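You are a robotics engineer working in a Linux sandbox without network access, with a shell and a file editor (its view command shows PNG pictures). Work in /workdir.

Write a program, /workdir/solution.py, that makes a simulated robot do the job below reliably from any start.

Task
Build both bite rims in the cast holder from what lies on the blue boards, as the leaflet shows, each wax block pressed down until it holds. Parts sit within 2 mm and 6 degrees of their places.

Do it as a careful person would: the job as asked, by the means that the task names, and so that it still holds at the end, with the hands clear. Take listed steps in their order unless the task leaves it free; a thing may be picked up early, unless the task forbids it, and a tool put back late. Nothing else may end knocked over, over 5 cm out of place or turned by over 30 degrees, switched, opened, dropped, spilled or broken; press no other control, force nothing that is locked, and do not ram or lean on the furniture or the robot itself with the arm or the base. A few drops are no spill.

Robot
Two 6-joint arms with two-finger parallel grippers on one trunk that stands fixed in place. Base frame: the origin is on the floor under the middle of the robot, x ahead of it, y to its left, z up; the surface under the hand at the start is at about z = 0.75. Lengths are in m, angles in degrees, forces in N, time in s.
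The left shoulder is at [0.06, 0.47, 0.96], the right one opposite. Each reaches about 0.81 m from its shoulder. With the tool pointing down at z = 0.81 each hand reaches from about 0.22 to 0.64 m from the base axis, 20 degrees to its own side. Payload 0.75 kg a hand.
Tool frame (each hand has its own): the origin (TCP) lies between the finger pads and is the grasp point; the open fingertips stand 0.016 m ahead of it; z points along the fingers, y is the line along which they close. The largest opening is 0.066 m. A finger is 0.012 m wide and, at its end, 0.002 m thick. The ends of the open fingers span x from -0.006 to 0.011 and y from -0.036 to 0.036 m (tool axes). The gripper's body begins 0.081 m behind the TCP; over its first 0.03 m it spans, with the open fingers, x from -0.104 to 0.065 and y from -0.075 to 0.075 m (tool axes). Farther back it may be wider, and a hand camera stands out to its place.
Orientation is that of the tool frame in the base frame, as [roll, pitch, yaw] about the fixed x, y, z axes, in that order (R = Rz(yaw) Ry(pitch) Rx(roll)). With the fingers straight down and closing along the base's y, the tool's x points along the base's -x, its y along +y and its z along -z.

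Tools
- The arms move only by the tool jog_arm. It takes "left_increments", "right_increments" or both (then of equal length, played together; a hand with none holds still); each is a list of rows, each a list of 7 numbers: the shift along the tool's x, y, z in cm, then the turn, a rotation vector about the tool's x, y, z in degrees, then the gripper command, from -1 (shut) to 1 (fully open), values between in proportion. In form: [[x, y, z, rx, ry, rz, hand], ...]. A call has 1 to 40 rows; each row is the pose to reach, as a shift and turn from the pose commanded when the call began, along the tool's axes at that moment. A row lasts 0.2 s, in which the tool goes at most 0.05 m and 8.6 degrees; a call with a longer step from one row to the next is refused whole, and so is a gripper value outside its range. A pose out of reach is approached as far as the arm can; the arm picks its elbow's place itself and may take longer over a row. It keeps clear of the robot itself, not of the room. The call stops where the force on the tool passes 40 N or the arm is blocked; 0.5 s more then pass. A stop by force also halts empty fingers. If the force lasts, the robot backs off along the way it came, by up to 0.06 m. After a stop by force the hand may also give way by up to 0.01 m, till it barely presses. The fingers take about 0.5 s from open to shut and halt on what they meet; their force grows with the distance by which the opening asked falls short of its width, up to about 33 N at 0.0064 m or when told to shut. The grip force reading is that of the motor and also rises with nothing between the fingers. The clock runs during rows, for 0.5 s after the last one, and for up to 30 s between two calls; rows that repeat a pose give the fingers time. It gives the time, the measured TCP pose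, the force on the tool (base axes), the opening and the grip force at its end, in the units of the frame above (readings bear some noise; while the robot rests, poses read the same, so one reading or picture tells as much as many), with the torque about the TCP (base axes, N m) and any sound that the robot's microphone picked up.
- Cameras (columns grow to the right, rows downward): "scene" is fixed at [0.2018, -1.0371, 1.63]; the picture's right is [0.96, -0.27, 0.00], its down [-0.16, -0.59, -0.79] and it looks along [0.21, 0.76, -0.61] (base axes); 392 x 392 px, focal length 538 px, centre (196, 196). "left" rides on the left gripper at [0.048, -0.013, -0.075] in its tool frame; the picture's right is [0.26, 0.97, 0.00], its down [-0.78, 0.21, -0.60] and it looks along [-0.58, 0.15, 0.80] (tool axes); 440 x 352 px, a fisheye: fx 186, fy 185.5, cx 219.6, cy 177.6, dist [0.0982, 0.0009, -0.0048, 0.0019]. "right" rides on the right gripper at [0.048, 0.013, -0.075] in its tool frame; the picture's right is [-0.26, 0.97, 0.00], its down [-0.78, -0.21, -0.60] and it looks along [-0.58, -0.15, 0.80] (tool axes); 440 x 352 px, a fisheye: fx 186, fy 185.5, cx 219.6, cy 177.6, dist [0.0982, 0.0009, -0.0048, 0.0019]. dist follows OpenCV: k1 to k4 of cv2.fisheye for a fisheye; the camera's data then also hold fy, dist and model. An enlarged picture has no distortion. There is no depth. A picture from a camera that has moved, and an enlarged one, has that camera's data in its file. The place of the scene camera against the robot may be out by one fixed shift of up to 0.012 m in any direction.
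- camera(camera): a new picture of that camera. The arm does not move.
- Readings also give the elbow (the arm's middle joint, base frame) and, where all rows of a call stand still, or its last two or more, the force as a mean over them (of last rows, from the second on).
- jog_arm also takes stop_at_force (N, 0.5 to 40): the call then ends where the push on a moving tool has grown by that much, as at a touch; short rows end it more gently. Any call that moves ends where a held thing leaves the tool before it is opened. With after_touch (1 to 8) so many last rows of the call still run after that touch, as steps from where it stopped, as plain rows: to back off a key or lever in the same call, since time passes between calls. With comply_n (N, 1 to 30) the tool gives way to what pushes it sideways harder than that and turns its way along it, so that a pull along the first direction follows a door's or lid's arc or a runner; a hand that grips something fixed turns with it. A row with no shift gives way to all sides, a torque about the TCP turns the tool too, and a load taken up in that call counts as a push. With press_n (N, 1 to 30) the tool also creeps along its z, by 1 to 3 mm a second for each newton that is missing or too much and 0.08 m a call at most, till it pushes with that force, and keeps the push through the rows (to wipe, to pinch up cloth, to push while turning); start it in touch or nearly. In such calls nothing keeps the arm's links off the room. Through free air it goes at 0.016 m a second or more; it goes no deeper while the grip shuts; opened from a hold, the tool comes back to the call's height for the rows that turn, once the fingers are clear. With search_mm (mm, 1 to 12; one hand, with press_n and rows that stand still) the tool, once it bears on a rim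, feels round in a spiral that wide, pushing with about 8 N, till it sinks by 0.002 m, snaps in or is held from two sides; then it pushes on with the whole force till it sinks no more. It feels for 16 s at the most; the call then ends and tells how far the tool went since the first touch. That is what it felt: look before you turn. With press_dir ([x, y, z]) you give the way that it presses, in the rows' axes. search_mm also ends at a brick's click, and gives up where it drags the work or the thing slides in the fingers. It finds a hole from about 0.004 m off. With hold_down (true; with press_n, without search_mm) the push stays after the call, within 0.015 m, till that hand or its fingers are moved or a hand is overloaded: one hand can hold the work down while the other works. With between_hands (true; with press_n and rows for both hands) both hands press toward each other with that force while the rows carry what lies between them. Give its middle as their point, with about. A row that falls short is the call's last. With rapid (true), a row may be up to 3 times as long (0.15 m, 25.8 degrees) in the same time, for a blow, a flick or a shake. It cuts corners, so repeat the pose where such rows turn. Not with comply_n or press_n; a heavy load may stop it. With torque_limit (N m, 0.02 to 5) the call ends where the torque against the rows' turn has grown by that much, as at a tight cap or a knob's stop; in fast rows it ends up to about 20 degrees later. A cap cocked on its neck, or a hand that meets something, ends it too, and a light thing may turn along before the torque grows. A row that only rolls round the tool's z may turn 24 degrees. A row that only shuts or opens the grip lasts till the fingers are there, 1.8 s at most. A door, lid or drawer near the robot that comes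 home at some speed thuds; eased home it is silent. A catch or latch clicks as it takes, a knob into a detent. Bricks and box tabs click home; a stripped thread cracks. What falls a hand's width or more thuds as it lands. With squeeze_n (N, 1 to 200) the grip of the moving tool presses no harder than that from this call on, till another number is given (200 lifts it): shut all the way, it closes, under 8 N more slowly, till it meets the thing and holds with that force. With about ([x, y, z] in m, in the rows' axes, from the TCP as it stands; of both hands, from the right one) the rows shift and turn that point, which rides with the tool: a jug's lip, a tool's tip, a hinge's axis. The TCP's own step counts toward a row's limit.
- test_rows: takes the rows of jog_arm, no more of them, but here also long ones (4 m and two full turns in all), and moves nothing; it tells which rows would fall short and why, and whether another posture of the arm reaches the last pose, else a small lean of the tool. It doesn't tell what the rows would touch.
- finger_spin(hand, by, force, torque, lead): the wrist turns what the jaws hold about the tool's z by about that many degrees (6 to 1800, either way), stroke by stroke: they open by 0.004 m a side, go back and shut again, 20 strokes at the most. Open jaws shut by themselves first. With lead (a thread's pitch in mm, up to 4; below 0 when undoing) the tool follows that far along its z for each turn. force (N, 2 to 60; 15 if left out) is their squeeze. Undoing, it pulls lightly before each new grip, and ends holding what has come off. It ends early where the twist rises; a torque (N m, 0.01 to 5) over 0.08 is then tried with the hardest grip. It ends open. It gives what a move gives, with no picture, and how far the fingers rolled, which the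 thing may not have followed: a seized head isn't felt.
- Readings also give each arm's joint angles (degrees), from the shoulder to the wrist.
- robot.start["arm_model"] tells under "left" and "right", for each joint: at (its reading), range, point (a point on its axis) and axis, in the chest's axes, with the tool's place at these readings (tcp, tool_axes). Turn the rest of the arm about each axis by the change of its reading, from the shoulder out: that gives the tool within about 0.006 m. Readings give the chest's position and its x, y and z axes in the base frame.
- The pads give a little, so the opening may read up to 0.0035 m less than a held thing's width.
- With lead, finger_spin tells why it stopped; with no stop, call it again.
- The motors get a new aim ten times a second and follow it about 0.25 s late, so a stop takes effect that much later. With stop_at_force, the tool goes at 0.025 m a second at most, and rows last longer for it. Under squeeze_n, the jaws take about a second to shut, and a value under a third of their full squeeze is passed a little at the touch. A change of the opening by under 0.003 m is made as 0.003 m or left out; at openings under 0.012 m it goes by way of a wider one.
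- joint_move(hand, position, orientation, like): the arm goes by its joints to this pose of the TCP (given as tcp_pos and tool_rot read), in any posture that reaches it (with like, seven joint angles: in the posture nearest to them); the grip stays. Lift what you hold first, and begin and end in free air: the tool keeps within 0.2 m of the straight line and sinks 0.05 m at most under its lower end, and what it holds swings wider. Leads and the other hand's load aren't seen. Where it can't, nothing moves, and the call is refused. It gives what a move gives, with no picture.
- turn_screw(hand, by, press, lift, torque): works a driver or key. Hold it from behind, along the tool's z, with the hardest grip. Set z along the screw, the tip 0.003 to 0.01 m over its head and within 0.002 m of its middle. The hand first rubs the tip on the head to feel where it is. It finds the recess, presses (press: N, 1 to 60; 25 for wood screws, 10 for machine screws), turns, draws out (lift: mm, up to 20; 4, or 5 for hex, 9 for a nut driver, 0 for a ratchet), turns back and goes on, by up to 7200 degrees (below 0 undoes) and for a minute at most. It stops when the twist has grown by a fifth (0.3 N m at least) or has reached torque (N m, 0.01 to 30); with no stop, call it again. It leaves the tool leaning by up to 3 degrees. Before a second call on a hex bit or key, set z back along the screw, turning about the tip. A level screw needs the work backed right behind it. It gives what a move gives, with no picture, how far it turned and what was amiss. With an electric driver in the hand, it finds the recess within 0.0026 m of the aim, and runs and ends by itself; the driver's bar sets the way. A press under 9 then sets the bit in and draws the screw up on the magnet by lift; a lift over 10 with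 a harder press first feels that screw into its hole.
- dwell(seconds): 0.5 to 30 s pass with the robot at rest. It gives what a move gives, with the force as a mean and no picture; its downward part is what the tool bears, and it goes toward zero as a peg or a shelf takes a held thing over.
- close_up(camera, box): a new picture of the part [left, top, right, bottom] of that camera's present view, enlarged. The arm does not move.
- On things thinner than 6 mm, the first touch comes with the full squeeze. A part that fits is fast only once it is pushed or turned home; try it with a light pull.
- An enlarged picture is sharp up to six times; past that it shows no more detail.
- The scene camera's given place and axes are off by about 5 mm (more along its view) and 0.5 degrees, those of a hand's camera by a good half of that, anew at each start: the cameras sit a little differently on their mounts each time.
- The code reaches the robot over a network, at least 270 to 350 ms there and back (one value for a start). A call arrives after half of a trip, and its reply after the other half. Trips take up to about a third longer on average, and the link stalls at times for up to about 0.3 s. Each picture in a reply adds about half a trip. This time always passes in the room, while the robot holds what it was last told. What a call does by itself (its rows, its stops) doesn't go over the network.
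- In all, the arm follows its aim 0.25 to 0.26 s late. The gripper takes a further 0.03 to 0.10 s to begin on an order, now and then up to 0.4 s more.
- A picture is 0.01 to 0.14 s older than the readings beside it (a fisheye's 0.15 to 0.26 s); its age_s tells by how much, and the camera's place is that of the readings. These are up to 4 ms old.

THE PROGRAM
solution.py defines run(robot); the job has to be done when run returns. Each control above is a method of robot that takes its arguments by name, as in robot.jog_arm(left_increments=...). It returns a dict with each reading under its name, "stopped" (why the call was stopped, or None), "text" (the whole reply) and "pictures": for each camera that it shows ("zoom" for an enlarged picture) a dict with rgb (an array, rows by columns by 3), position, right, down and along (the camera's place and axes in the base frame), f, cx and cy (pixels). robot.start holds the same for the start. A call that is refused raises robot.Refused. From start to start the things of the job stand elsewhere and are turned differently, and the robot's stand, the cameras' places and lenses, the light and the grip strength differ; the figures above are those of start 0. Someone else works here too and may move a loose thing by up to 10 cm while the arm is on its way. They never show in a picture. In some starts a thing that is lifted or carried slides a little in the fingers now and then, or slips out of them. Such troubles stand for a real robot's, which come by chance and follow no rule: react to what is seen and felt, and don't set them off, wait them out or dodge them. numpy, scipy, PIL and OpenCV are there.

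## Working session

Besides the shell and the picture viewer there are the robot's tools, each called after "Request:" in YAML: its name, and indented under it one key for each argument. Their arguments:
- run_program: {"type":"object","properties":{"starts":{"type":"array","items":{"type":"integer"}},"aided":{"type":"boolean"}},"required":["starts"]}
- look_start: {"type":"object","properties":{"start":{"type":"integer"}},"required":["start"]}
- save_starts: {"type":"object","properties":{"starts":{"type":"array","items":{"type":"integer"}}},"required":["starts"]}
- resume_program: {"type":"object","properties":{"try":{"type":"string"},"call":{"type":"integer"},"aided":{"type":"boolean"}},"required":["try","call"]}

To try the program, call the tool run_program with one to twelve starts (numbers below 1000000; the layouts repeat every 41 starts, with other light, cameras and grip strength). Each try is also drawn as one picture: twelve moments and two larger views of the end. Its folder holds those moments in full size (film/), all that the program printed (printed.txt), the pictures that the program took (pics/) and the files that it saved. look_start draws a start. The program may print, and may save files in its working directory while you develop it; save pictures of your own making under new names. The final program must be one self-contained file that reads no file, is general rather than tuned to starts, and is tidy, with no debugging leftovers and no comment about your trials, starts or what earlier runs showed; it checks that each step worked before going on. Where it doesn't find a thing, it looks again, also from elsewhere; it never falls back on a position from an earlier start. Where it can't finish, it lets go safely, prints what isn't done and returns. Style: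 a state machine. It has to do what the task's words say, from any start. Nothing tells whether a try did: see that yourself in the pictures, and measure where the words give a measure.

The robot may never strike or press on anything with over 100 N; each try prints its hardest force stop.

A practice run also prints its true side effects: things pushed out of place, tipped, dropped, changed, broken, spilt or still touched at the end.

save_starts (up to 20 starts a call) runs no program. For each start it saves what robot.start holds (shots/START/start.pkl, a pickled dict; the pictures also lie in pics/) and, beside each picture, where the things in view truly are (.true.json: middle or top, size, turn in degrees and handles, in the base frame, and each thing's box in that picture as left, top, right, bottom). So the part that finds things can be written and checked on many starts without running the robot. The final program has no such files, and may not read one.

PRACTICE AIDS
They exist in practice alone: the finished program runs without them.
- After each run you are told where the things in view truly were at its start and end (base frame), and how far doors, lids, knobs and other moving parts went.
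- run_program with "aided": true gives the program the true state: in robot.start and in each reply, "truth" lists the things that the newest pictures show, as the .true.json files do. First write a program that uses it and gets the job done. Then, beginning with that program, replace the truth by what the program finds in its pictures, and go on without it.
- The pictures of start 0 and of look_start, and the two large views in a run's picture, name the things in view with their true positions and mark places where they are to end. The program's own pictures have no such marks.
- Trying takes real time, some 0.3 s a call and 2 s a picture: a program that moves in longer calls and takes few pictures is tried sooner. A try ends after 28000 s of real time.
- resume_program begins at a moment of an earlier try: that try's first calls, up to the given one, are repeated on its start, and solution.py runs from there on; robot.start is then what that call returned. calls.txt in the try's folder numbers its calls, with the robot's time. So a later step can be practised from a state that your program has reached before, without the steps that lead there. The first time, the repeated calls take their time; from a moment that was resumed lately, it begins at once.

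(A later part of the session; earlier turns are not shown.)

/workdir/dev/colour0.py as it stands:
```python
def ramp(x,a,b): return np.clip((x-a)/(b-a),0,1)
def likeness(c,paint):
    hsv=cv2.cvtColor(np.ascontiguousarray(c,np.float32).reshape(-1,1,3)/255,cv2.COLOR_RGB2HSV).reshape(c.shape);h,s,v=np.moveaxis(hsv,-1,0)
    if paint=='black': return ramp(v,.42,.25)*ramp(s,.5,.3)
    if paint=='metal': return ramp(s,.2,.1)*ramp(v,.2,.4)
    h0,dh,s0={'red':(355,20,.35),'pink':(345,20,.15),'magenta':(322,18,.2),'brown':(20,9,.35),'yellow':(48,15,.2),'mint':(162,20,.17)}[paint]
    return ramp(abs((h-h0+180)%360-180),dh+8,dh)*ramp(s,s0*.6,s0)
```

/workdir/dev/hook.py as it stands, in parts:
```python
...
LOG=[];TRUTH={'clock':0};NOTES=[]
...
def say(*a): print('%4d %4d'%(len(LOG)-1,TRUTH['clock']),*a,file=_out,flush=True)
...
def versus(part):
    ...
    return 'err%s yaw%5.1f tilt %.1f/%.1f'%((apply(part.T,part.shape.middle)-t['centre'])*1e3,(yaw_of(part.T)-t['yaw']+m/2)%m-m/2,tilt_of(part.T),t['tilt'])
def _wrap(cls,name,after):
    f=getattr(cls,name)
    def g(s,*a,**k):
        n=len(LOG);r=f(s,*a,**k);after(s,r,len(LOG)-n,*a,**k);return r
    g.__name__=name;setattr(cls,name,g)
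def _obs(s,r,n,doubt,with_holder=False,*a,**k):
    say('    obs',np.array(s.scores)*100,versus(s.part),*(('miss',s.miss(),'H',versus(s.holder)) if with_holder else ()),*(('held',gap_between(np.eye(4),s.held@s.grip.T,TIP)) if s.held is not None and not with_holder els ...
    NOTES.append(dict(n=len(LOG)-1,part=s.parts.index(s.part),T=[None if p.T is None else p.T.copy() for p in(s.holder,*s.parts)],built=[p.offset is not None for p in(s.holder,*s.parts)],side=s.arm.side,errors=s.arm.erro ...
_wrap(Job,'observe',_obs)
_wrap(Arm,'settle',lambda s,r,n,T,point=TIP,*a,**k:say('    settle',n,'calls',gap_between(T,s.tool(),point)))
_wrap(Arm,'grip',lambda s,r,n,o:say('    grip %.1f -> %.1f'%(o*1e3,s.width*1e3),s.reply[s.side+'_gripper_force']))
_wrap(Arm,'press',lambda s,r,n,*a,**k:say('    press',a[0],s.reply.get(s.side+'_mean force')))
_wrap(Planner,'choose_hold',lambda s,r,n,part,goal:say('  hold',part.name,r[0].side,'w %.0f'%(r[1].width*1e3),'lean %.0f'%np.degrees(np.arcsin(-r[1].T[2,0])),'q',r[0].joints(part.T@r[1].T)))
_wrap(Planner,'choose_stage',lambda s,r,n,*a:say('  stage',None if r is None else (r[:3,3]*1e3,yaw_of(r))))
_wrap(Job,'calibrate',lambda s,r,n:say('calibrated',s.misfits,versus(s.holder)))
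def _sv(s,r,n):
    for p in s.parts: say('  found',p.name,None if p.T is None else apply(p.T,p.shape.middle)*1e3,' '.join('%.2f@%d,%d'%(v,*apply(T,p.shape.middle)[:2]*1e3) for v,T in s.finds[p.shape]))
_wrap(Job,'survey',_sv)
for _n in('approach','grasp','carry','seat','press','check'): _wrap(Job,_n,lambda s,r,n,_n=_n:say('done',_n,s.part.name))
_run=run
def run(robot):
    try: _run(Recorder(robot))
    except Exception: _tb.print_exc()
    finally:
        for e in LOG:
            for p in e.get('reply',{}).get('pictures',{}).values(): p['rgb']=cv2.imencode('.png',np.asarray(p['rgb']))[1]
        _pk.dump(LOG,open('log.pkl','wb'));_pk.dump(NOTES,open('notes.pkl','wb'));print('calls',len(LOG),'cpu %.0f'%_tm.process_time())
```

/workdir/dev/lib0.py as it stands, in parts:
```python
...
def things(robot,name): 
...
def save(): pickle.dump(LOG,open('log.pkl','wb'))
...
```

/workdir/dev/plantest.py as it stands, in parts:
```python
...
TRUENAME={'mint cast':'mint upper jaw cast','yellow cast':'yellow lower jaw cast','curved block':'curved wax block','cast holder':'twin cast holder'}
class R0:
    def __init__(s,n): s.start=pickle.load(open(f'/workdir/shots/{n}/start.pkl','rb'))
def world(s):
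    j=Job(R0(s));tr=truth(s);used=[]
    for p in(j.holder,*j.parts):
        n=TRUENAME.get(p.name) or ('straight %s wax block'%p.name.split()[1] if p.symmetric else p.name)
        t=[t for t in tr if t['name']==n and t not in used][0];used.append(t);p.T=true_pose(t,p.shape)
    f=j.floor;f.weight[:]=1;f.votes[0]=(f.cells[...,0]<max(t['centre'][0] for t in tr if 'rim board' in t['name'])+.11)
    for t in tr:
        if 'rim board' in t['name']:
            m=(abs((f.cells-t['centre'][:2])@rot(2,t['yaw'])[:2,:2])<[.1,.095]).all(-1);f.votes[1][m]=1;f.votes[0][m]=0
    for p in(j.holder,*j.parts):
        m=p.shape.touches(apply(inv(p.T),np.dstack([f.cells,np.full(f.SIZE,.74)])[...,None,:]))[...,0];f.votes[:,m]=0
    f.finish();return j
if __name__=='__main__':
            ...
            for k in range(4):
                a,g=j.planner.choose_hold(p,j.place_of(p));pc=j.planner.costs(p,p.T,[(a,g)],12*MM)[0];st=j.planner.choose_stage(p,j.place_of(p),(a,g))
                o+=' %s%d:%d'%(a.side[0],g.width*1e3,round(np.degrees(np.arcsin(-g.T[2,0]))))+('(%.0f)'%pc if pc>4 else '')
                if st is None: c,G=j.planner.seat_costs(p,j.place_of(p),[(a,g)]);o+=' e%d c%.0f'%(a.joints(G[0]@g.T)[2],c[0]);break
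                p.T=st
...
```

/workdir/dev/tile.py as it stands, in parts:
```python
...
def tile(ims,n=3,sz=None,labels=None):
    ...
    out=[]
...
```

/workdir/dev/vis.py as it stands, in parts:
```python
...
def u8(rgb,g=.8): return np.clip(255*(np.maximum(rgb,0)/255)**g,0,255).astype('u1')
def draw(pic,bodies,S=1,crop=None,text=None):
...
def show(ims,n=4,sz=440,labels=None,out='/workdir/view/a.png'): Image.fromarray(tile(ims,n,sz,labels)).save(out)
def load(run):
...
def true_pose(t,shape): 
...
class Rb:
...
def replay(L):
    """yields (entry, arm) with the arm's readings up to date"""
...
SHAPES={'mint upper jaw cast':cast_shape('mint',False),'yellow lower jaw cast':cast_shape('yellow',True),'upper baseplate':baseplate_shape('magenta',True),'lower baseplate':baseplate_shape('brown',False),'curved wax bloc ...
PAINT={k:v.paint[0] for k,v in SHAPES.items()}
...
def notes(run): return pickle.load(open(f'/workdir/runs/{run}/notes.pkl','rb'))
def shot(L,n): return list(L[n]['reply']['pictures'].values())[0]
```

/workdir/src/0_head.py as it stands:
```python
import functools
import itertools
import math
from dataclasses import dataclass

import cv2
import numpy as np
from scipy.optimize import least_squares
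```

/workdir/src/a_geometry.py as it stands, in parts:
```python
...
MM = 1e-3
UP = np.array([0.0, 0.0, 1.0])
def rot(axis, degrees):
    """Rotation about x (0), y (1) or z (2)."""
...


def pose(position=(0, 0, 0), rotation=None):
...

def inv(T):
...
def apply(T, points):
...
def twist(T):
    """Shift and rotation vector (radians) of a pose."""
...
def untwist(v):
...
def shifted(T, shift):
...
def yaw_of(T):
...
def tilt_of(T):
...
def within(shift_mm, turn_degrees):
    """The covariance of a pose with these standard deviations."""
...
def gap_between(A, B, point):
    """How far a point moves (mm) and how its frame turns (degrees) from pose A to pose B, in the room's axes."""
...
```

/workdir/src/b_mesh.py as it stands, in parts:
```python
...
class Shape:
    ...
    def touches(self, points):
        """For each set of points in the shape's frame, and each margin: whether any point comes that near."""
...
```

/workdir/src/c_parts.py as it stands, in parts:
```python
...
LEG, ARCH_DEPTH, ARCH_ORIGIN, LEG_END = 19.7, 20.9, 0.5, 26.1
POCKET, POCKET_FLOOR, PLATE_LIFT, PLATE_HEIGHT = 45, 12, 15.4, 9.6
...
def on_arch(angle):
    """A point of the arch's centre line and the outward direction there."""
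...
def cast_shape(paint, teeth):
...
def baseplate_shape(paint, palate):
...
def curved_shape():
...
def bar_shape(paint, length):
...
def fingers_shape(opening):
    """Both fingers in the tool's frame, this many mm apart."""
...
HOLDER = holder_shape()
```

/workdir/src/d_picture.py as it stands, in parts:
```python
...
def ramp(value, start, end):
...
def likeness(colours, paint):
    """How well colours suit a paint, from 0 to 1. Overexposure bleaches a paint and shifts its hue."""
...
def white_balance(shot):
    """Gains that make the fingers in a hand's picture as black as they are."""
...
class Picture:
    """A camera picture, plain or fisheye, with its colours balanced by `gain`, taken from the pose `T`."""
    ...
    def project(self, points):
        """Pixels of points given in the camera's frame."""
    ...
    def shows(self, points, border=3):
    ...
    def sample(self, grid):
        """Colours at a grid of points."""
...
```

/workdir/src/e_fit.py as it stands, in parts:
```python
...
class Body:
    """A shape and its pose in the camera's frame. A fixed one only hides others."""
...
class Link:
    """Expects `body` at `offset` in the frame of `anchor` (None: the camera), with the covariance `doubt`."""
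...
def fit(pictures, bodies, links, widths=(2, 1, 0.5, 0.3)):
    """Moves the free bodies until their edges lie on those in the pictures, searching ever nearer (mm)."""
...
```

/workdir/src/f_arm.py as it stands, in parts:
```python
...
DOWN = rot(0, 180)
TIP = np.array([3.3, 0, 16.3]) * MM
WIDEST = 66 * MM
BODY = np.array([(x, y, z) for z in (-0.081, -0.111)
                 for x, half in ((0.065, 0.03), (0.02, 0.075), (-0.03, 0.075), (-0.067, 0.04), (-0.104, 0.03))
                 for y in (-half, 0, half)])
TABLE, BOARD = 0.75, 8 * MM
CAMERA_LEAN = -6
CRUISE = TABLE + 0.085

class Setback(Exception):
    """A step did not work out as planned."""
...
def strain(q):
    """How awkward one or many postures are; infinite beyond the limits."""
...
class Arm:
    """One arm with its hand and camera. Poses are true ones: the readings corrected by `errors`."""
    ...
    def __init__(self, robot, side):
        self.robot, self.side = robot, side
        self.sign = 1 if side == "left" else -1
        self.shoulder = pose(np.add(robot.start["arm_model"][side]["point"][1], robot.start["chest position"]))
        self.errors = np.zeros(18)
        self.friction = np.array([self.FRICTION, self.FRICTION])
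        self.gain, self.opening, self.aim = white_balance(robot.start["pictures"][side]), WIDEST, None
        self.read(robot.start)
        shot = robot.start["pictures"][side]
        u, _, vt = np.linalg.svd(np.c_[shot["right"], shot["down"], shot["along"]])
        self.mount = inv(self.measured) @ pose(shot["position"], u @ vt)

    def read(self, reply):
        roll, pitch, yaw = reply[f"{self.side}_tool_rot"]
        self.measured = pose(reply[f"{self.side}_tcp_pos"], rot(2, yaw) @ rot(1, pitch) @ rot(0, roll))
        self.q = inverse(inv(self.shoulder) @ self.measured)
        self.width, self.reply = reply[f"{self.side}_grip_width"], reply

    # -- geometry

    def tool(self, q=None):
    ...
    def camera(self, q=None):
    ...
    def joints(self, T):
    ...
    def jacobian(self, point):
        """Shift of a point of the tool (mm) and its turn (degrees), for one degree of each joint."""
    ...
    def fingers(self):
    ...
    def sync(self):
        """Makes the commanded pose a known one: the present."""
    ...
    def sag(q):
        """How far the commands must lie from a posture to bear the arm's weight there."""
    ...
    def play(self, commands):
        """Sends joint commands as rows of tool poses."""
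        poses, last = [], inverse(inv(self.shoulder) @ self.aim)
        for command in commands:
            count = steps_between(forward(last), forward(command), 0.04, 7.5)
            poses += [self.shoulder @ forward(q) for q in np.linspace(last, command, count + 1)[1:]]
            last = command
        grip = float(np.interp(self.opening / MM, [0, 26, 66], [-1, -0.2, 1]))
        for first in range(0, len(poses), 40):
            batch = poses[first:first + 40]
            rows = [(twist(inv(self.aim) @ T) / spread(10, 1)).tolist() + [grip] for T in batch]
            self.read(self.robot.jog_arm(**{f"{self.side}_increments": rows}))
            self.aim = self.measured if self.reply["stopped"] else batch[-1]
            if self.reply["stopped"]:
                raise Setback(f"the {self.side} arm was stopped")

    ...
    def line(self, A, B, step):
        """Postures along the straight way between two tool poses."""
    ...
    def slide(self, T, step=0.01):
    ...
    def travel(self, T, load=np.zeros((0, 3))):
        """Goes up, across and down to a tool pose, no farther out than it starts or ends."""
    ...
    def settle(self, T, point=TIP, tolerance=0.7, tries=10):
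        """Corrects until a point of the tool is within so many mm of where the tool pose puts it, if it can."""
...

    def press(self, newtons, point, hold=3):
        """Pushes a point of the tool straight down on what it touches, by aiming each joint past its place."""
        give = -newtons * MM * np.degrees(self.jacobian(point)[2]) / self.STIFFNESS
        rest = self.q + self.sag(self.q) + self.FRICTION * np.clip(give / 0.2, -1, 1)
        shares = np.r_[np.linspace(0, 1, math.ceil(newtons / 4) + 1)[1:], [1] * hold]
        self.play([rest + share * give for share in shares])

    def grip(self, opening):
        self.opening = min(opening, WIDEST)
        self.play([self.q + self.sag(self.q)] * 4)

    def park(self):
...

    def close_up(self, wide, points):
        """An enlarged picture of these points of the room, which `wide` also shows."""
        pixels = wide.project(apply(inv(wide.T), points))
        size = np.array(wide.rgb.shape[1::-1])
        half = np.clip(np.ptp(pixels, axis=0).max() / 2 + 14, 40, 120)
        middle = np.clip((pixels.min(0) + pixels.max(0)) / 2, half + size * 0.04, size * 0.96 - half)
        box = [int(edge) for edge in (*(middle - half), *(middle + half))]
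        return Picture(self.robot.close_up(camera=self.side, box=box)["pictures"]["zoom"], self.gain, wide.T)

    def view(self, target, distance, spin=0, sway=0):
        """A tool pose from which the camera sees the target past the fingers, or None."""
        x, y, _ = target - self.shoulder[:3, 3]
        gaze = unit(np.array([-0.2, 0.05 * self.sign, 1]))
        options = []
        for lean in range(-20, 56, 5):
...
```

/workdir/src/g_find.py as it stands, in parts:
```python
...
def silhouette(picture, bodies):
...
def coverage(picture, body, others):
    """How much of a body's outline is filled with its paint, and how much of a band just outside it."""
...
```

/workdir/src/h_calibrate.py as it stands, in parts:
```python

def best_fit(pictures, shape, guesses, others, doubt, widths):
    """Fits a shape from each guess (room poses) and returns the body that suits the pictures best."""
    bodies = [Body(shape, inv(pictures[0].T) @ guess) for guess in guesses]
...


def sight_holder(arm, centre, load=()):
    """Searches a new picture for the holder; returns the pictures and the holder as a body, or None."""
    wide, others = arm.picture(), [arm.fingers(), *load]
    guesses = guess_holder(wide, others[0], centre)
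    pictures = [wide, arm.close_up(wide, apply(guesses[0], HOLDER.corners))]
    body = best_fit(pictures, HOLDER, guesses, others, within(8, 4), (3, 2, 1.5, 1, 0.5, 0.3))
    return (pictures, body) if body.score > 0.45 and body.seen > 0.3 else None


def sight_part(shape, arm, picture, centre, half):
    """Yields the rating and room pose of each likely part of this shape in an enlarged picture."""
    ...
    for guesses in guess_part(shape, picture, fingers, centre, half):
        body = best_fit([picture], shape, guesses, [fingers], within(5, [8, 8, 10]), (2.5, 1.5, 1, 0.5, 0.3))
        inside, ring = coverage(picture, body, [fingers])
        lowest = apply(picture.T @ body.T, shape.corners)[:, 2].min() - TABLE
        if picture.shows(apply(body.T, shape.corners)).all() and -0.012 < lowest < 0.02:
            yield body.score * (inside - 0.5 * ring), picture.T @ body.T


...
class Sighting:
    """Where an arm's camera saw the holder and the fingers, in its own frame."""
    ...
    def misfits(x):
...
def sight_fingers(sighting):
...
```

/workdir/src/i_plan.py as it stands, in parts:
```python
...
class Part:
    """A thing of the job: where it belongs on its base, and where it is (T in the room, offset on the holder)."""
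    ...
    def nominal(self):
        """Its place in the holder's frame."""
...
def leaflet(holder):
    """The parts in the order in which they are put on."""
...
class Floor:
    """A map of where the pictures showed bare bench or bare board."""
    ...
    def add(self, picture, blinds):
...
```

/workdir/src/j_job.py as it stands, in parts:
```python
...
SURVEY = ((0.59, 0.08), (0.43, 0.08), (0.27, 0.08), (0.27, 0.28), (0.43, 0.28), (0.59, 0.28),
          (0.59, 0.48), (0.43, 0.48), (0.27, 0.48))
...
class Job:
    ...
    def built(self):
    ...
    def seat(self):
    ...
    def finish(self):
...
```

```bash
cd /workdir/dev && cat >> vis.py <<'E'
def scene(L,N,n,which=None):
    """pictures and bodies of the observation that ended at call n"""
    note=[x for x in N if x['n']==n][0];a=Arm(Rb(L),note['side']);a.errors=note['errors']
    k=n
    while L[k]['call'] in('camera','close_up'): k-=1
    a.read(L[k]['reply']);pics=[Picture(shot(L,i),a.gain,a.camera()) for i in range(k+1,n+1)]
    h=Part('cast holder',HOLDER);P=[h,*leaflet(h)]
    for p,T in zip(P,note['T']): p.T=T
    return a,pics,P,note
E
python - <<'E'
from vis import *
L=load('014_start13');N=notes('014_start13');ims=[];lab=[]
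for n in (215,253,258,284,289,293,376,381,385,390,433,438,495,500,529,536,540,545,578,587,591):
    a,pics,P,note=scene(L,N,n);eye=inv(pics[0].T);cur=P[note['part']+1]
    H=pose([*P[0].T[:2,3],TABLE],rot(2,yaw_of(P[0].T)))
    use=[p for p,b in zip(P,note['built']) if (b or p is cur) and p.name!='first red block']
    B={p:Body(p.shape,eye@(p.T if p is cur else H@p.nominal())) for p in use}
    links=[Link(None,B[P[0]],B[P[0]].T,within([3,3,2],[.2,.2,2]))]+[Link(B[P[0]],B[p],inv(B[P[0]].T)@B[p].T,within([1.5,1.5,1.5 if p is cur else .3],[2,2,3] if p is cur else [.3,.3,2])) for p in use[1:]]
    fit(pics,[*B.values(),a.fingers()],links,(1.5,1,.5,.3,.3))
    o=''
    for p in use[1:]:
        if (p.nominal()[0,3]>0)==(cur.nominal()[0,3]>0): o+=' %s %s'%(p.name[:3],gap_between(p.seat,inv(B[p.base].T)@B[p].T,p.shape.middle)[[0,1,2,5]].round(1))
    print(n,o)
    if n in(215,258,390,438,500,545): ims.append(draw(pics[1],[*B.values(),a.fingers()],1.5));lab.append(str(n))
show(ims,3,660,lab)
E
```

```text
215  min [-0.8  0.7  1.1  0.1]
253  min [-0.7  0.7  0.1  0.2] upp [-0.  -0.2 -0.8 -0.3]
258  min [-0.9  0.6  0.1  0.1] upp [ 0.1 -0.3 -1.4 -0.5]
284  min [-0.6 -1.5 -0.   0.1] upp [-0.1  1.6 -0.1  1.2] cur [-0.3  0.4  2.  -0.9]
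289  min [-0.6 -1.6 -0.   0. ] upp [-0.2  1.4 -0.1  0.2] cur [-0.6  0.6  0.2 -0.6]
293  min [-0.7 -1.6 -0.  -0. ] upp [-0.2  1.3 -0.1  0.2] cur [-0.3  0.8 -1.2 -0.5]
376  min [ 0.2 -2.9 -0.   0.2] upp [-0.1  3.6 -0.  -2. ] cur [-0.3 -0.5 -0.4 -0.2] sec [-0.6 -0.8  2.1  1.5]
381  min [ 0.2 -2.4 -0.   0.4] upp [-1.   2.6 -0.1 -2.1] cur [ 0.3  0.5 -0.1  0.6] sec [-0.6  1.1  0.7  1.3]
385  min [-0.  -2.1 -0.   0. ] upp [-0.3  3.4 -0.  -0.4] cur [-0.3 -0.5 -0.3 -0.6] sec [-0.2 -1.  -0.1  0. ]
390  min [ 0.8 -0.2  0.  -0.2] upp [ 0.4 -0.4 -0.1 -0.2] cur [-0.2  0.4 -0.3 -0.5] sec [-0.3  0.   0.1  0.1]
433  yel [-0.7  0.5  0.1  0.3]
438  yel [-0.4  0.5  1.4  0.7]
495  yel [-0.1 -0.3  0.3  0.6] low [ 1.  -0.2 -1.7 -0.1]
500  yel [-0.1 -0.4  0.6  0.8] low [ 0.8 -0.1 -1.7 -0.1]
529  yel [-0.1 -1.  -0.   1.3] low [ 0.8  0.2 -0.1 -1. ] fir [ 0.2 -0.4  3.  -0.5]
536  yel [-0.4 -0.8  0.1  1.7] low [ 0.4  1.2  0.1 -2.6] fir [-1.  -0.6  1.1  0.9]
540  yel [-0.5 -0.6  0.1  0.3] low [-0.   1.3 -0.  -0.8] fir [-0.4 -0.7 -0.1  0.2]
545  yel [ 0.8 -0.9  0.1  0.1] low [ 1.1  0.6 -0.2 -1.1] fir [-0.4 -0.6  1.  -0.3]
578  yel [-0.   0.5  0.1 -2.2] low [-0.3 -0.8 -0.2  2.8] fir [ 1.1 -0.3  0.2 -0.7] sec [ 0.9 -1.   3.4 -1. ]
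587  yel [-0.7  0.   0.1 -0.6] low [-0.2 -0.7 -0.1  1.5] fir [ 1.2 -0.1  0.2 -1.5] sec [ 1.  -1.3  1.6 -0.9]
591  yel [-0.5 -0.   0.1 -0.2] low [-0.3  0.  -0.2  1.3] fir [ 1.4  0.3  0.2 -1.5] sec [ 1.  -0.6 -0.1 -0.6]
```

View /workdir/view/a.png

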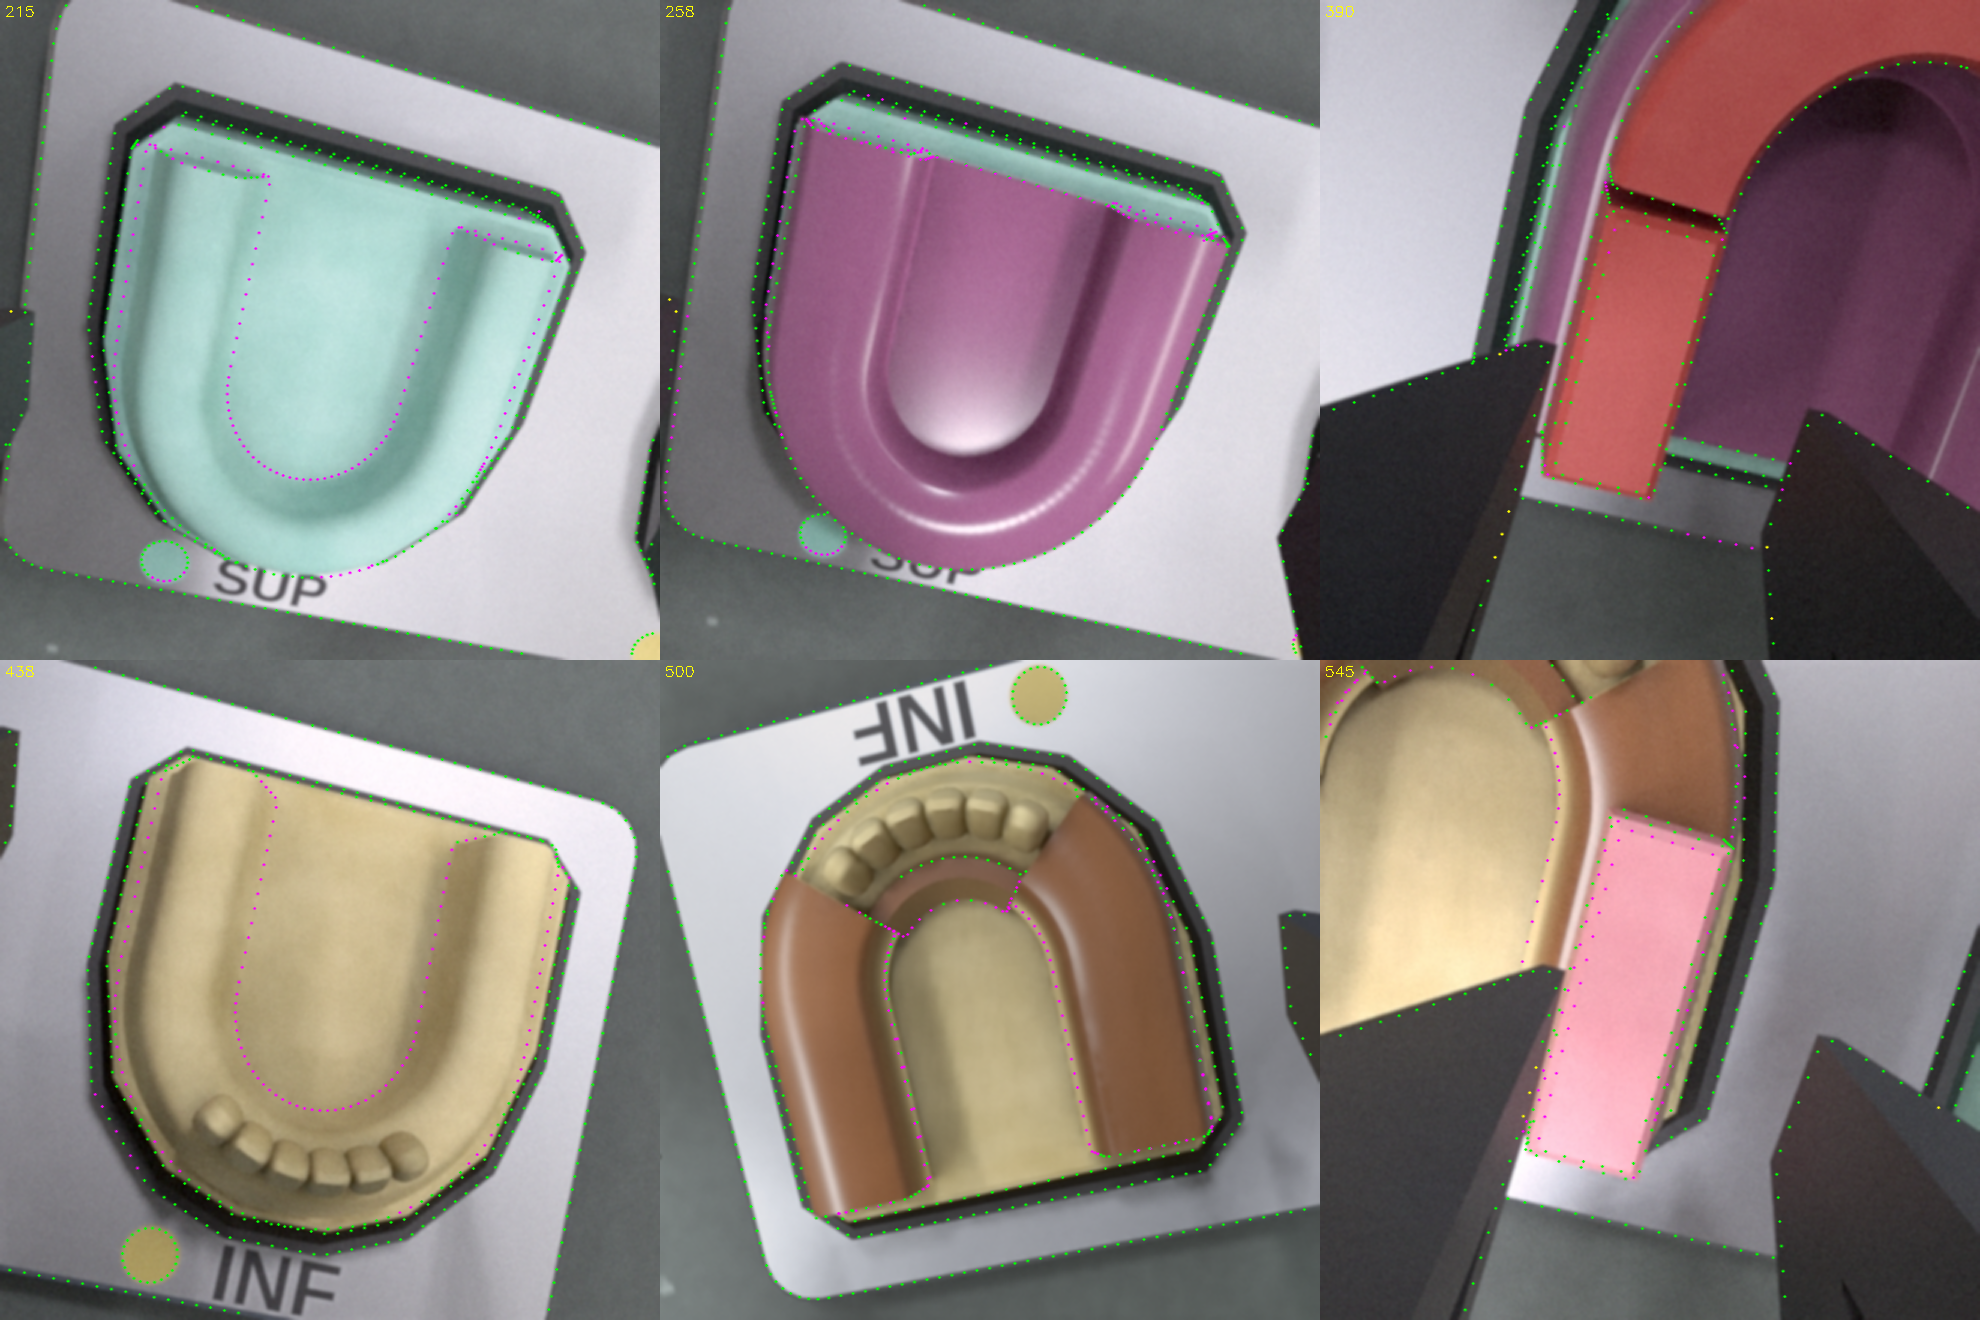

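```bash
cd /workdir/dev && python - <<'E'
from vis import *
L=load('014_start13');N=notes('014_start13');err={n['side']:n['errors'] for n in N}
ims=[];fl=Floor();t0=time.time()
prev=None;k=0
for n,(e,arms) in enumerate(replay(L[:169])):
    if n>31 and e['call']=='close_up' and prev=='camera':
        a=arms[e['kw']['camera']];a.errors=err[a.side];p=Picture(e['reply']['pictures']['zoom'],a.gain,a.camera())
        x,y=SURVEY[k%9];k+=1;c=np.array([x,a.sign*y,.762]);fl.add(p,a.fingers());ims.append(u8(p.rgb));o=''
        for nm,sh in SHAPES.items():
            for v,T in sight_part(sh,a,p,c,.125):
                m=apply(T,sh.middle);t=[t for t in e['reply']['truth'] if t['name']==nm and np.linalg.norm(m[:2]-t['centre'][:2])<.015]
                if t or v>.12:o+=' %s%s %.2f'%('*' if t else '',PAINT[nm],v)+(str(((m-t[0]['centre'])*1e3).round(0)) if t else '')
        print(a.side,x,y,'f %.0f'%p.f,o)
    prev=e['call']
print(time.time()-t0);fl.finish()
m=np.dstack([fl.bare*120,np.minimum(fl.room*4000,255),(fl.heights>.751)*255]).astype('u1')[::-1,::-1]
Image.fromarray(np.vstack([tile(ims,6,233),np.pad(cv2.resize(m,(1398,699),interpolation=0),((0,0),(0,0),(0,0)))])).save('/workdir/view/a.png')
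E
```

```text
right 0.59 0.08 f 239  brown 0.14
right 0.43 0.08 f 241  *yellow 0.52[0. 4. 8.] brown 0.12 brown 0.12 *pink 0.59[1. 4. 8.]
right 0.27 0.08 f 241  red 0.24 *pink 0.64[ 0.  3. 13.]
right 0.27 0.28 f 240  *brown 0.59[3. 2. 3.] red 0.14 *pink 0.60[ 2. -2. 11.]
right 0.43 0.28 f 259  brown 0.13 *brown 0.46[2. 3. 3.]
right 0.59 0.28 f 241  magenta 0.22 magenta 0.13 brown 0.13 brown 0.12 red 0.16 pink 0.26 pink 0.21 pink 0.17
right 0.59 0.48 f 243  magenta 0.16 magenta 0.27 red 0.43 red 0.23 red 0.43 red 0.37 red 0.45 pink 0.31 pink 0.21
right 0.43 0.48 f 246  magenta 0.15 pink 0.17 pink 0.19
right 0.27 0.48 f 248 
left 0.59 0.08 f 239  brown 0.25 brown 0.20 brown 0.24
left 0.43 0.08 f 240  *yellow 0.61[ 1.  3. -0.] brown 0.20 *red 0.53[-1.  3.  7.] *pink 0.69[-3.  7. 11.]
left 0.27 0.08 f 241 
left 0.27 0.28 f 240  *magenta 0.68[ 0.  3. -0.]
left 0.43 0.28 f 258 
left 0.59 0.28 f 248  brown 0.13
left 0.59 0.48 f 242  pink 0.12 pink 0.17
left 0.43 0.48 f 245  *mint 0.38[-2.  2.  2.] *red 0.76[-1.  2. -0.] red 0.38 red 0.34
left 0.27 0.48 f 244  *red 0.73[-2.  1.  4.] *red 0.53[-2.  0.  6.] red 0.45 red 0.44
13.322217226028442
```

View /workdir/view/a.png

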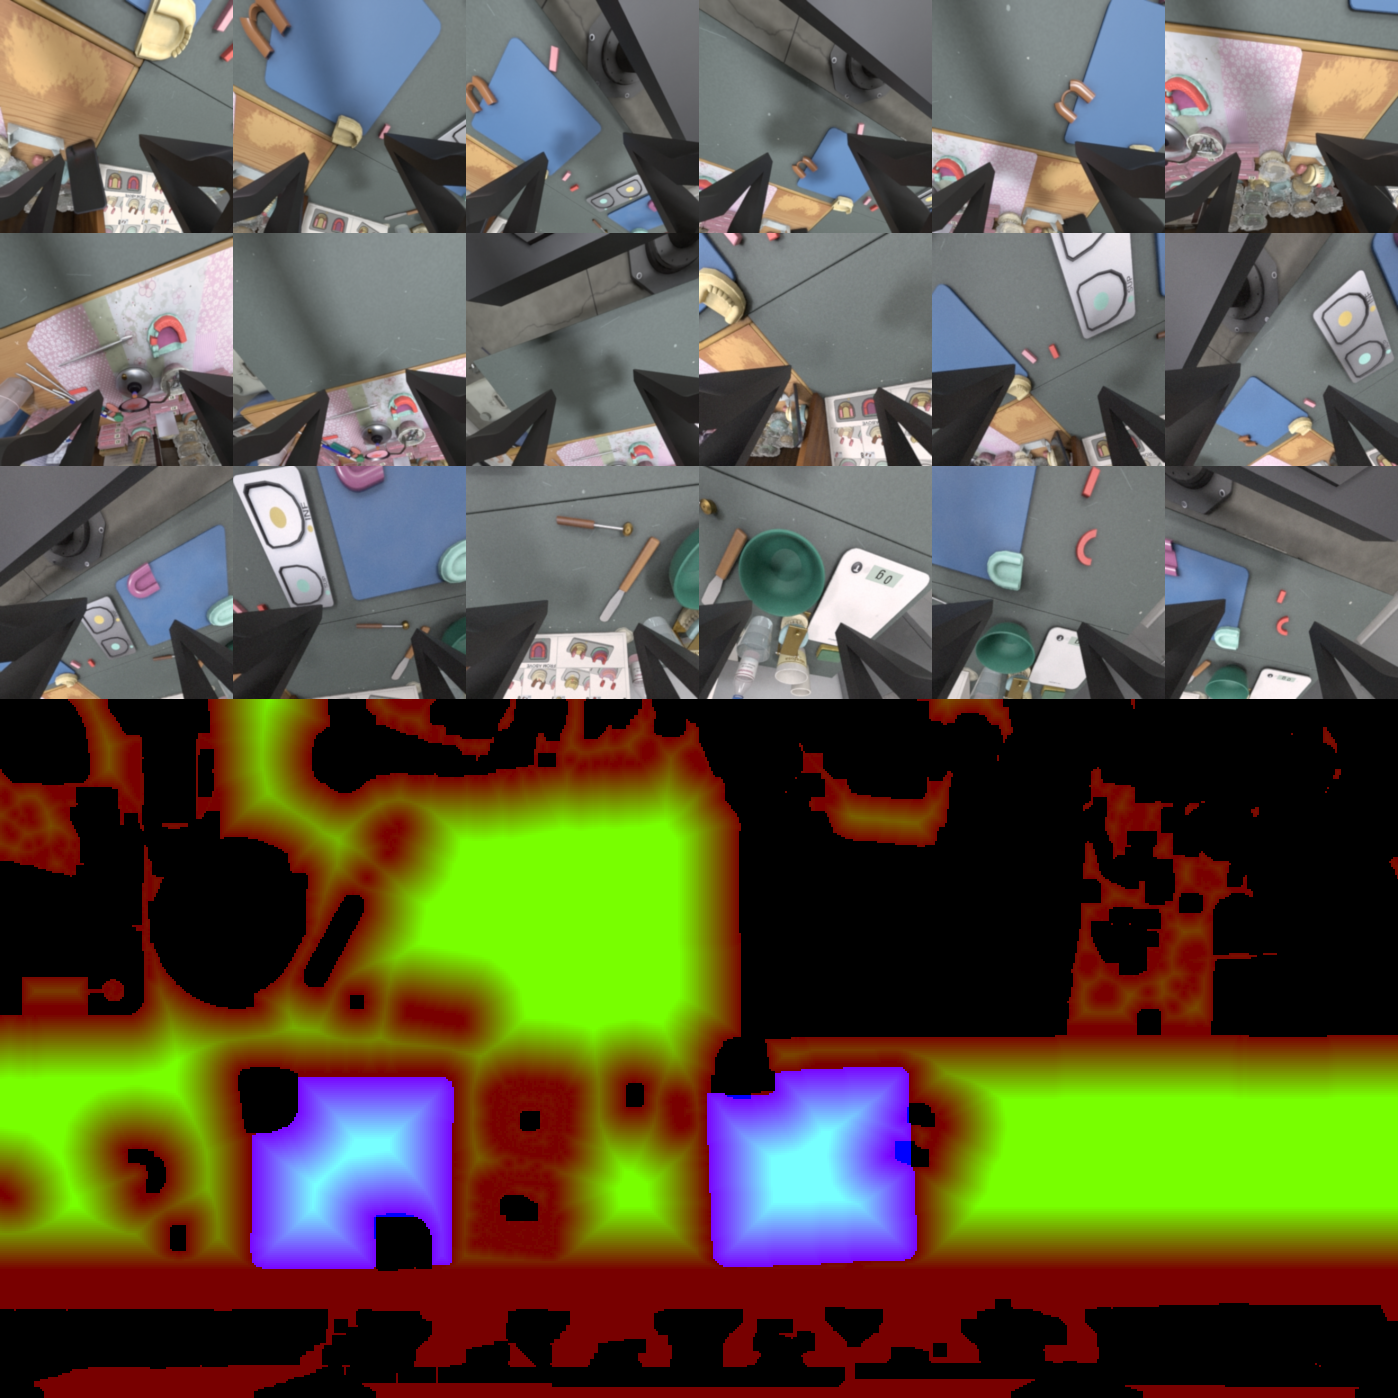

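```bash
cd /workdir && python - <<'E'
p='src/f_arm.py';s=open(p).read()
s=s.replace('''        self.gain, self.opening, self.aim = white_balance(robot.start["pictures"][side]), WIDEST, None
        self.read(robot.start)
        shot = robot.start["pictures"][side]
''','''        shot = robot.start["pictures"][side]
        self.gain, self.fisheye = white_balance(shot), Picture(shot)
        self.opening, self.aim, self.snapped = WIDEST, None, False
        self.read(robot.start)
''')
s=s.replace('''        self.width, self.reply = reply[f"{self.side}_grip_width"], reply
''','''        self.width, self.reply = reply[f"{self.side}_grip_width"], reply
        self.snapped |= any(line.startswith("heard") and "snap" in line for line in reply["text"].splitlines())
''')
i=s.index('    def press(');j=s.index('    def grip(')
s=s[:i]+'''    def press(self, point, forces):
        """Pushes a point of the tool straight down, with one force (N) after another until a snap, then eases off."""
        newton = -MM * np.degrees(self.jacobian(point)[2]) / self.STIFFNESS
        rest, last = self.q + self.sag(self.q), 0
        lead = self.FRICTION * np.clip(50 * newton, -1, 1)
        for force in forces:
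            if not self.snapped:
                self.play([rest + lead + push * newton for push in (*range(last + 4, force, 4), force, force, force)])
                last = force
        self.play([rest + last / 2 * newton] + [rest] * 2)

'''+s[j:]
i=s.index('    def close_up(');j=s.index('    def view(')
s=s[:i]+'''    def close_up(self, points):
        """An enlarged picture of these points of the room."""
        pixels = self.fisheye.project(apply(inv(self.camera()), points))
        size = np.array(self.fisheye.rgb.shape[1::-1])
        half = np.clip(np.ptp(pixels, axis=0).max() / 2 + 14, 40, 120)
        middle = np.clip((pixels.min(0) + pixels.max(0)) / 2, half + size * 0.04, size * 0.96 - half)
        box = [int(edge) for edge in (*(middle - half), *(middle + half))]
        return Picture(self.robot.close_up(camera=self.side, box=box)["pictures"]["zoom"], self.gain, self.camera())

'''+s[j:]
s=s.replace('''                raise Setback(f"the {self.side} arm was stopped")''','''                raise Setback(f"the {self.side} arm was stopped: {self.reply['stopped']}")''')
s=s.replace('CAMERA_LEAN = -6\n','')
open(p,'w').write(s)

p='src/h_calibrate.py';s=open(p).read()
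s=s.replace('arm.close_up(wide, apply(guesses[0], HOLDER.corners))','arm.close_up(apply(guesses[0], HOLDER.corners))')
s=s.replace('''def sight_holder(arm, centre, load=()):''','''def sight_holder(arm, centre):''').replace('[arm.fingers(), *load]','[arm.fingers()]')
s=s.replace('''within(5, [8, 8, 10]), (2.5, 1.5, 1, 0.5, 0.3))
        inside, ring = coverage(picture, body, [fingers])
        lowest = apply(picture.T @ body.T, shape.corners)[:, 2].min() - TABLE
        if picture.shows(apply(body.T, shape.corners)).all() and -0.012 < lowest < 0.02:''','''within([5, 5, 3], [8, 8, 10]), ROUGH)
        inside, ring = coverage(picture, body, [fingers])
        if picture.shows(apply(body.T, shape.corners)).all():''')
s=s.replace('''
def best_fit(''','''
ROUGH, FINE = (3, 2, 1.2, 0.6, 0.3), (1.5, 0.8, 0.4, 0.3)


def best_fit(''',1).replace('(3, 2, 1.5, 1, 0.5, 0.3))\n    return (pictures','ROUGH)\n    return (pictures')
open(p,'w').write(s)
E
cat > src/i_parts.py <<'E'


# ------------------------------------------------------------------ the parts and how to hold them

UPRIGHT_LEANS, ALL_LEANS = range(-56, 57, 8), range(-176, 180, 8)


@dataclass(eq=False)
class Grip:
    """The tool's pose in a part's frame, and the part's width between the fingers."""
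    T: np.ndarray
    width: float
    cost: float


def grips_at(x, y, z, direction, width, cost=0.0, leans=UPRIGHT_LEANS):
    """Grips with the fingertips about a point (mm), closing along a direction (degrees from x), at many leans."""
    grips = []
    for turn, lean in itertools.product((90, 270), leans):
        R = rot(2, direction + turn) @ rot(1, lean) @ DOWN
        tip = np.array([x, y, z + 4.85 * abs(R[2, 0]) * (leans is UPRIGHT_LEANS)]) * MM
        grips.append(Grip(pose(tip - R @ TIP, R), width * MM, cost))
    return grips


def arch_grips(angles, z, width, cost):
    """Grips that pinch the arch at these angles along it."""
    stations = [(*on_arch(angle), cost + ((angle - 90) / 45) ** 2) for angle in angles]
    return [grip for point, out, extra in stations
            for grip in grips_at(*point, z, math.degrees(math.atan2(out[1], out[0])), width, extra)]


@dataclass(eq=False)
class Part:
    """A thing of the job. It belongs at `seat` on its base, and is lowered there by way of the heights `hovers`."""
    name: str
    shape: Shape
    base: "Part" = None
    seat: np.ndarray = None
    grips: list = ()
    hovers: tuple = ()
    wax: bool = False
    symmetric: bool = False
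    rolling_grips: list = ()
    rolls: list = ()
    T: np.ndarray = None
    offset: np.ndarray = None

    def nominal(self):
        """Its place in the holder's frame."""
        return np.eye(4) if self.base is None else self.base.nominal() @ self.seat

    def corners(self):
        return apply(self.T, self.shape.corners)

    def middle(self):
        return apply(self.T, self.shape.middle)

    def twins(self, T):
        """The poses that look the same as this one."""
        return [T @ pose(rotation=rot(2, turn)) for turn in ((0, 180) if self.symmetric else (0,))]


def leaflet(holder):
    """The parts in the order in which they are put on."""
    def at(x, y, z):
        return pose(np.array([x, y, z]) * MM)

    def cast(name, shape, x):
        return Part(name, shape, holder, at(x, 0, POCKET_FLOOR),
                    grips_at(0, 8, 6.5, 0, 58) + grips_at(0, 0.5, 6.5, 90, 57, 1.5), (7,))

    def bars(paint, length, base, hovers):
        shape, grips = bar_shape(paint, length), grips_at(0, 0, 3.5, 0, 10) + grips_at(0, 0, 3.5, 90, length, 1.5)
        return [Part(f"{which} {paint} block", shape, base, at(x, LEG_END - length / 2, PLATE_HEIGHT), grips, hovers,
                     wax=True, symmetric=True, rolling_grips=grips_at(0, 0, 6, 90, length, 1.5, ALL_LEANS),
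                     rolls=[rot(1, angle) for angle in (90, -90, 180)])
                for which, x in (("first", -LEG), ("second", LEG))]

    mint = cast("mint cast", cast_shape("mint", False), -POCKET)
    yellow = cast("yellow cast", cast_shape("yellow", True), POCKET)
    upper = Part("upper baseplate", baseplate_shape("magenta", True), mint, at(0, 0, PLATE_LIFT),
                 grips_at(0, 8, 3, 0, 55) + arch_grips((30, 60, 90, 120, 150), 3.5, 15, 3), (9,))
    lower = Part("lower baseplate", baseplate_shape("brown", False), yellow, at(0, 0, PLATE_LIFT),
                 grips_at(0, 8, 3, 0, 55) + arch_grips((22, 158), 3.5, 15, 2), (19, 8))
    curved = Part("curved block", curved_shape(), upper, at(0, 0, PLATE_HEIGHT),
                  arch_grips((30, 50, 70, 90, 110, 130, 150), 3.5, 10, 0), (2.6,), wax=True)
    return [mint, upper, curved, *bars("red", 24, upper, (15, 2.6)), yellow, lower, *bars("pink", 29, lower, (2.6,))]


# ------------------------------------------------------------------ what is where

CONVINCING = {"mint": 0.3, "yellow": 0.3, "magenta": 0.3, "brown": 0.3, "red": 0.45, "pink": 0.28}


def around(point, half):
    return point + half * np.array([(1, 1, 0), (1, -1, 0), (-1, 1, 0), (-1, -1, 0)])


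def levelled(T, height):
    return pose([T[0, 3], T[1, 3], height], rot(2, yaw_of(T)))


class Floor:
    """A map of where the pictures showed bare bench or bare board."""

    ORIGIN, CELL, SIZE = np.array([0.14, -0.7]), 2 * MM, (350, 700)

    def __init__(self):
        self.cells = self.ORIGIN + np.moveaxis(np.indices(self.SIZE), 0, -1) * self.CELL
        self.votes, self.weight = np.zeros((2, *self.SIZE)), np.full((2, *self.SIZE), 1e-9)
        self.update()

    def add(self, picture, blinds):
        covered = cv2.dilate(silhouette(picture, [blinds]), np.ones((9, 9)))
        for n, (height, paint) in enumerate(((0, "bench"), (BOARD, "blue"))):
            points = apply(inv(picture.T), np.dstack([self.cells, np.full(self.SIZE, TABLE + height)]))
            free = cv2.remap(covered, picture.project(points).astype(np.float32), None, cv2.INTER_NEAREST) == 0
            weight = picture.shows(points) * free * np.linalg.norm(points, axis=2) ** -6
            self.votes[n] += weight * likeness(picture.sample(points), paint)
            self.weight[n] += weight
        self.update()

    def update(self):
        bench, board = (self.votes / self.weight > 0.4).astype(np.uint8)
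        board = cv2.morphologyEx(board, cv2.MORPH_OPEN, np.ones((9, 9)))
        self.bare = cv2.morphologyEx(bench | board, cv2.MORPH_CLOSE, np.ones((7, 7)))
        self.heights = TABLE + BOARD * cv2.morphologyEx(board, cv2.MORPH_CLOSE, np.ones((21, 21)))
        bench[:board.any(1).argmax()] = 0
        self.room, on_board, self.from_boards = [self.CELL * cv2.distanceTransform(mask, cv2.DIST_L2, 5)
                                                 for mask in (bench & ~board, board, 1 - board)]
        self.room += on_board

    def at(self, points):
        cell = np.clip(np.round((points[..., :2] - self.ORIGIN) / self.CELL).astype(int), 0, np.array(self.SIZE) - 1)
        return cell[..., 0], cell[..., 1]

    def spots(self, radius):
        """Level places with this much bare room around them."""
        chosen = np.zeros(self.SIZE, bool)
        chosen[::12, ::12] = True
        chosen &= (self.room > radius) & (self.from_boards < 0.12)
        return np.c_[self.cells[chosen], self.heights[chosen]]


class Bench:
    """The poses of all things: `T` in the room, and `offset` on its base for a part that is in its place."""

    def __init__(self):
        self.holder = Part("cast holder", HOLDER)
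        self.parts = leaflet(self.holder)
        self.floor = Floor()

    def known(self):
        return [thing for thing in (self.holder, *self.parts) if thing.T is not None]

    def riders(self, thing):
        return [part for part in self.parts if part.base is thing and part.offset is not None]

    def move(self, thing, T):
        thing.T = T
        for part in self.riders(thing):
            self.move(part, T @ part.offset)

    def fix(self, part):
        """Records a part as sitting on its base."""
        part.offset = levelled(inv(part.base.T) @ part.T, part.seat[2, 3])
        self.move(part, part.base.T @ part.offset)

    def unfix(self, part):
        """Records a part as loose again. Wax that holds stays on it."""
        part.offset = None
        for rider in self.riders(part):
            if not rider.wax:
                self.unfix(rider)

    def place_of(self, part):
        """Where a part belongs: midway between its place on its base and its place on the holder."""
        on_base = part.base.T @ part.seat
        half = twist(inv(on_base) @ self.holder.T @ part.nominal()) * [0.5, 0.5, 0, 0, 0, 0.5]
        return on_base @ untwist(half)

    def miss(self, part):
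        """How far a part is from its place: across and up (mm), and turned (degrees)."""
        gap = min((gap_between(np.eye(4), inv(self.place_of(part)) @ T, part.shape.middle) for T in part.twins(part.T)),
                  key=lambda gap: abs(gap[3:]).sum())
        return np.linalg.norm(gap[:2]), gap[2], np.linalg.norm(gap[3:])

    def track(self, arm, picture, part, doubt, widths, at_holder=False):
        """Fits a part, expected within `doubt`, and if asked what it is to sit on. Returns the fitted bodies."""
        eye, holder, base = inv(picture.T), self.holder, part.base
        self.move(holder, levelled(holder.T, TABLE))
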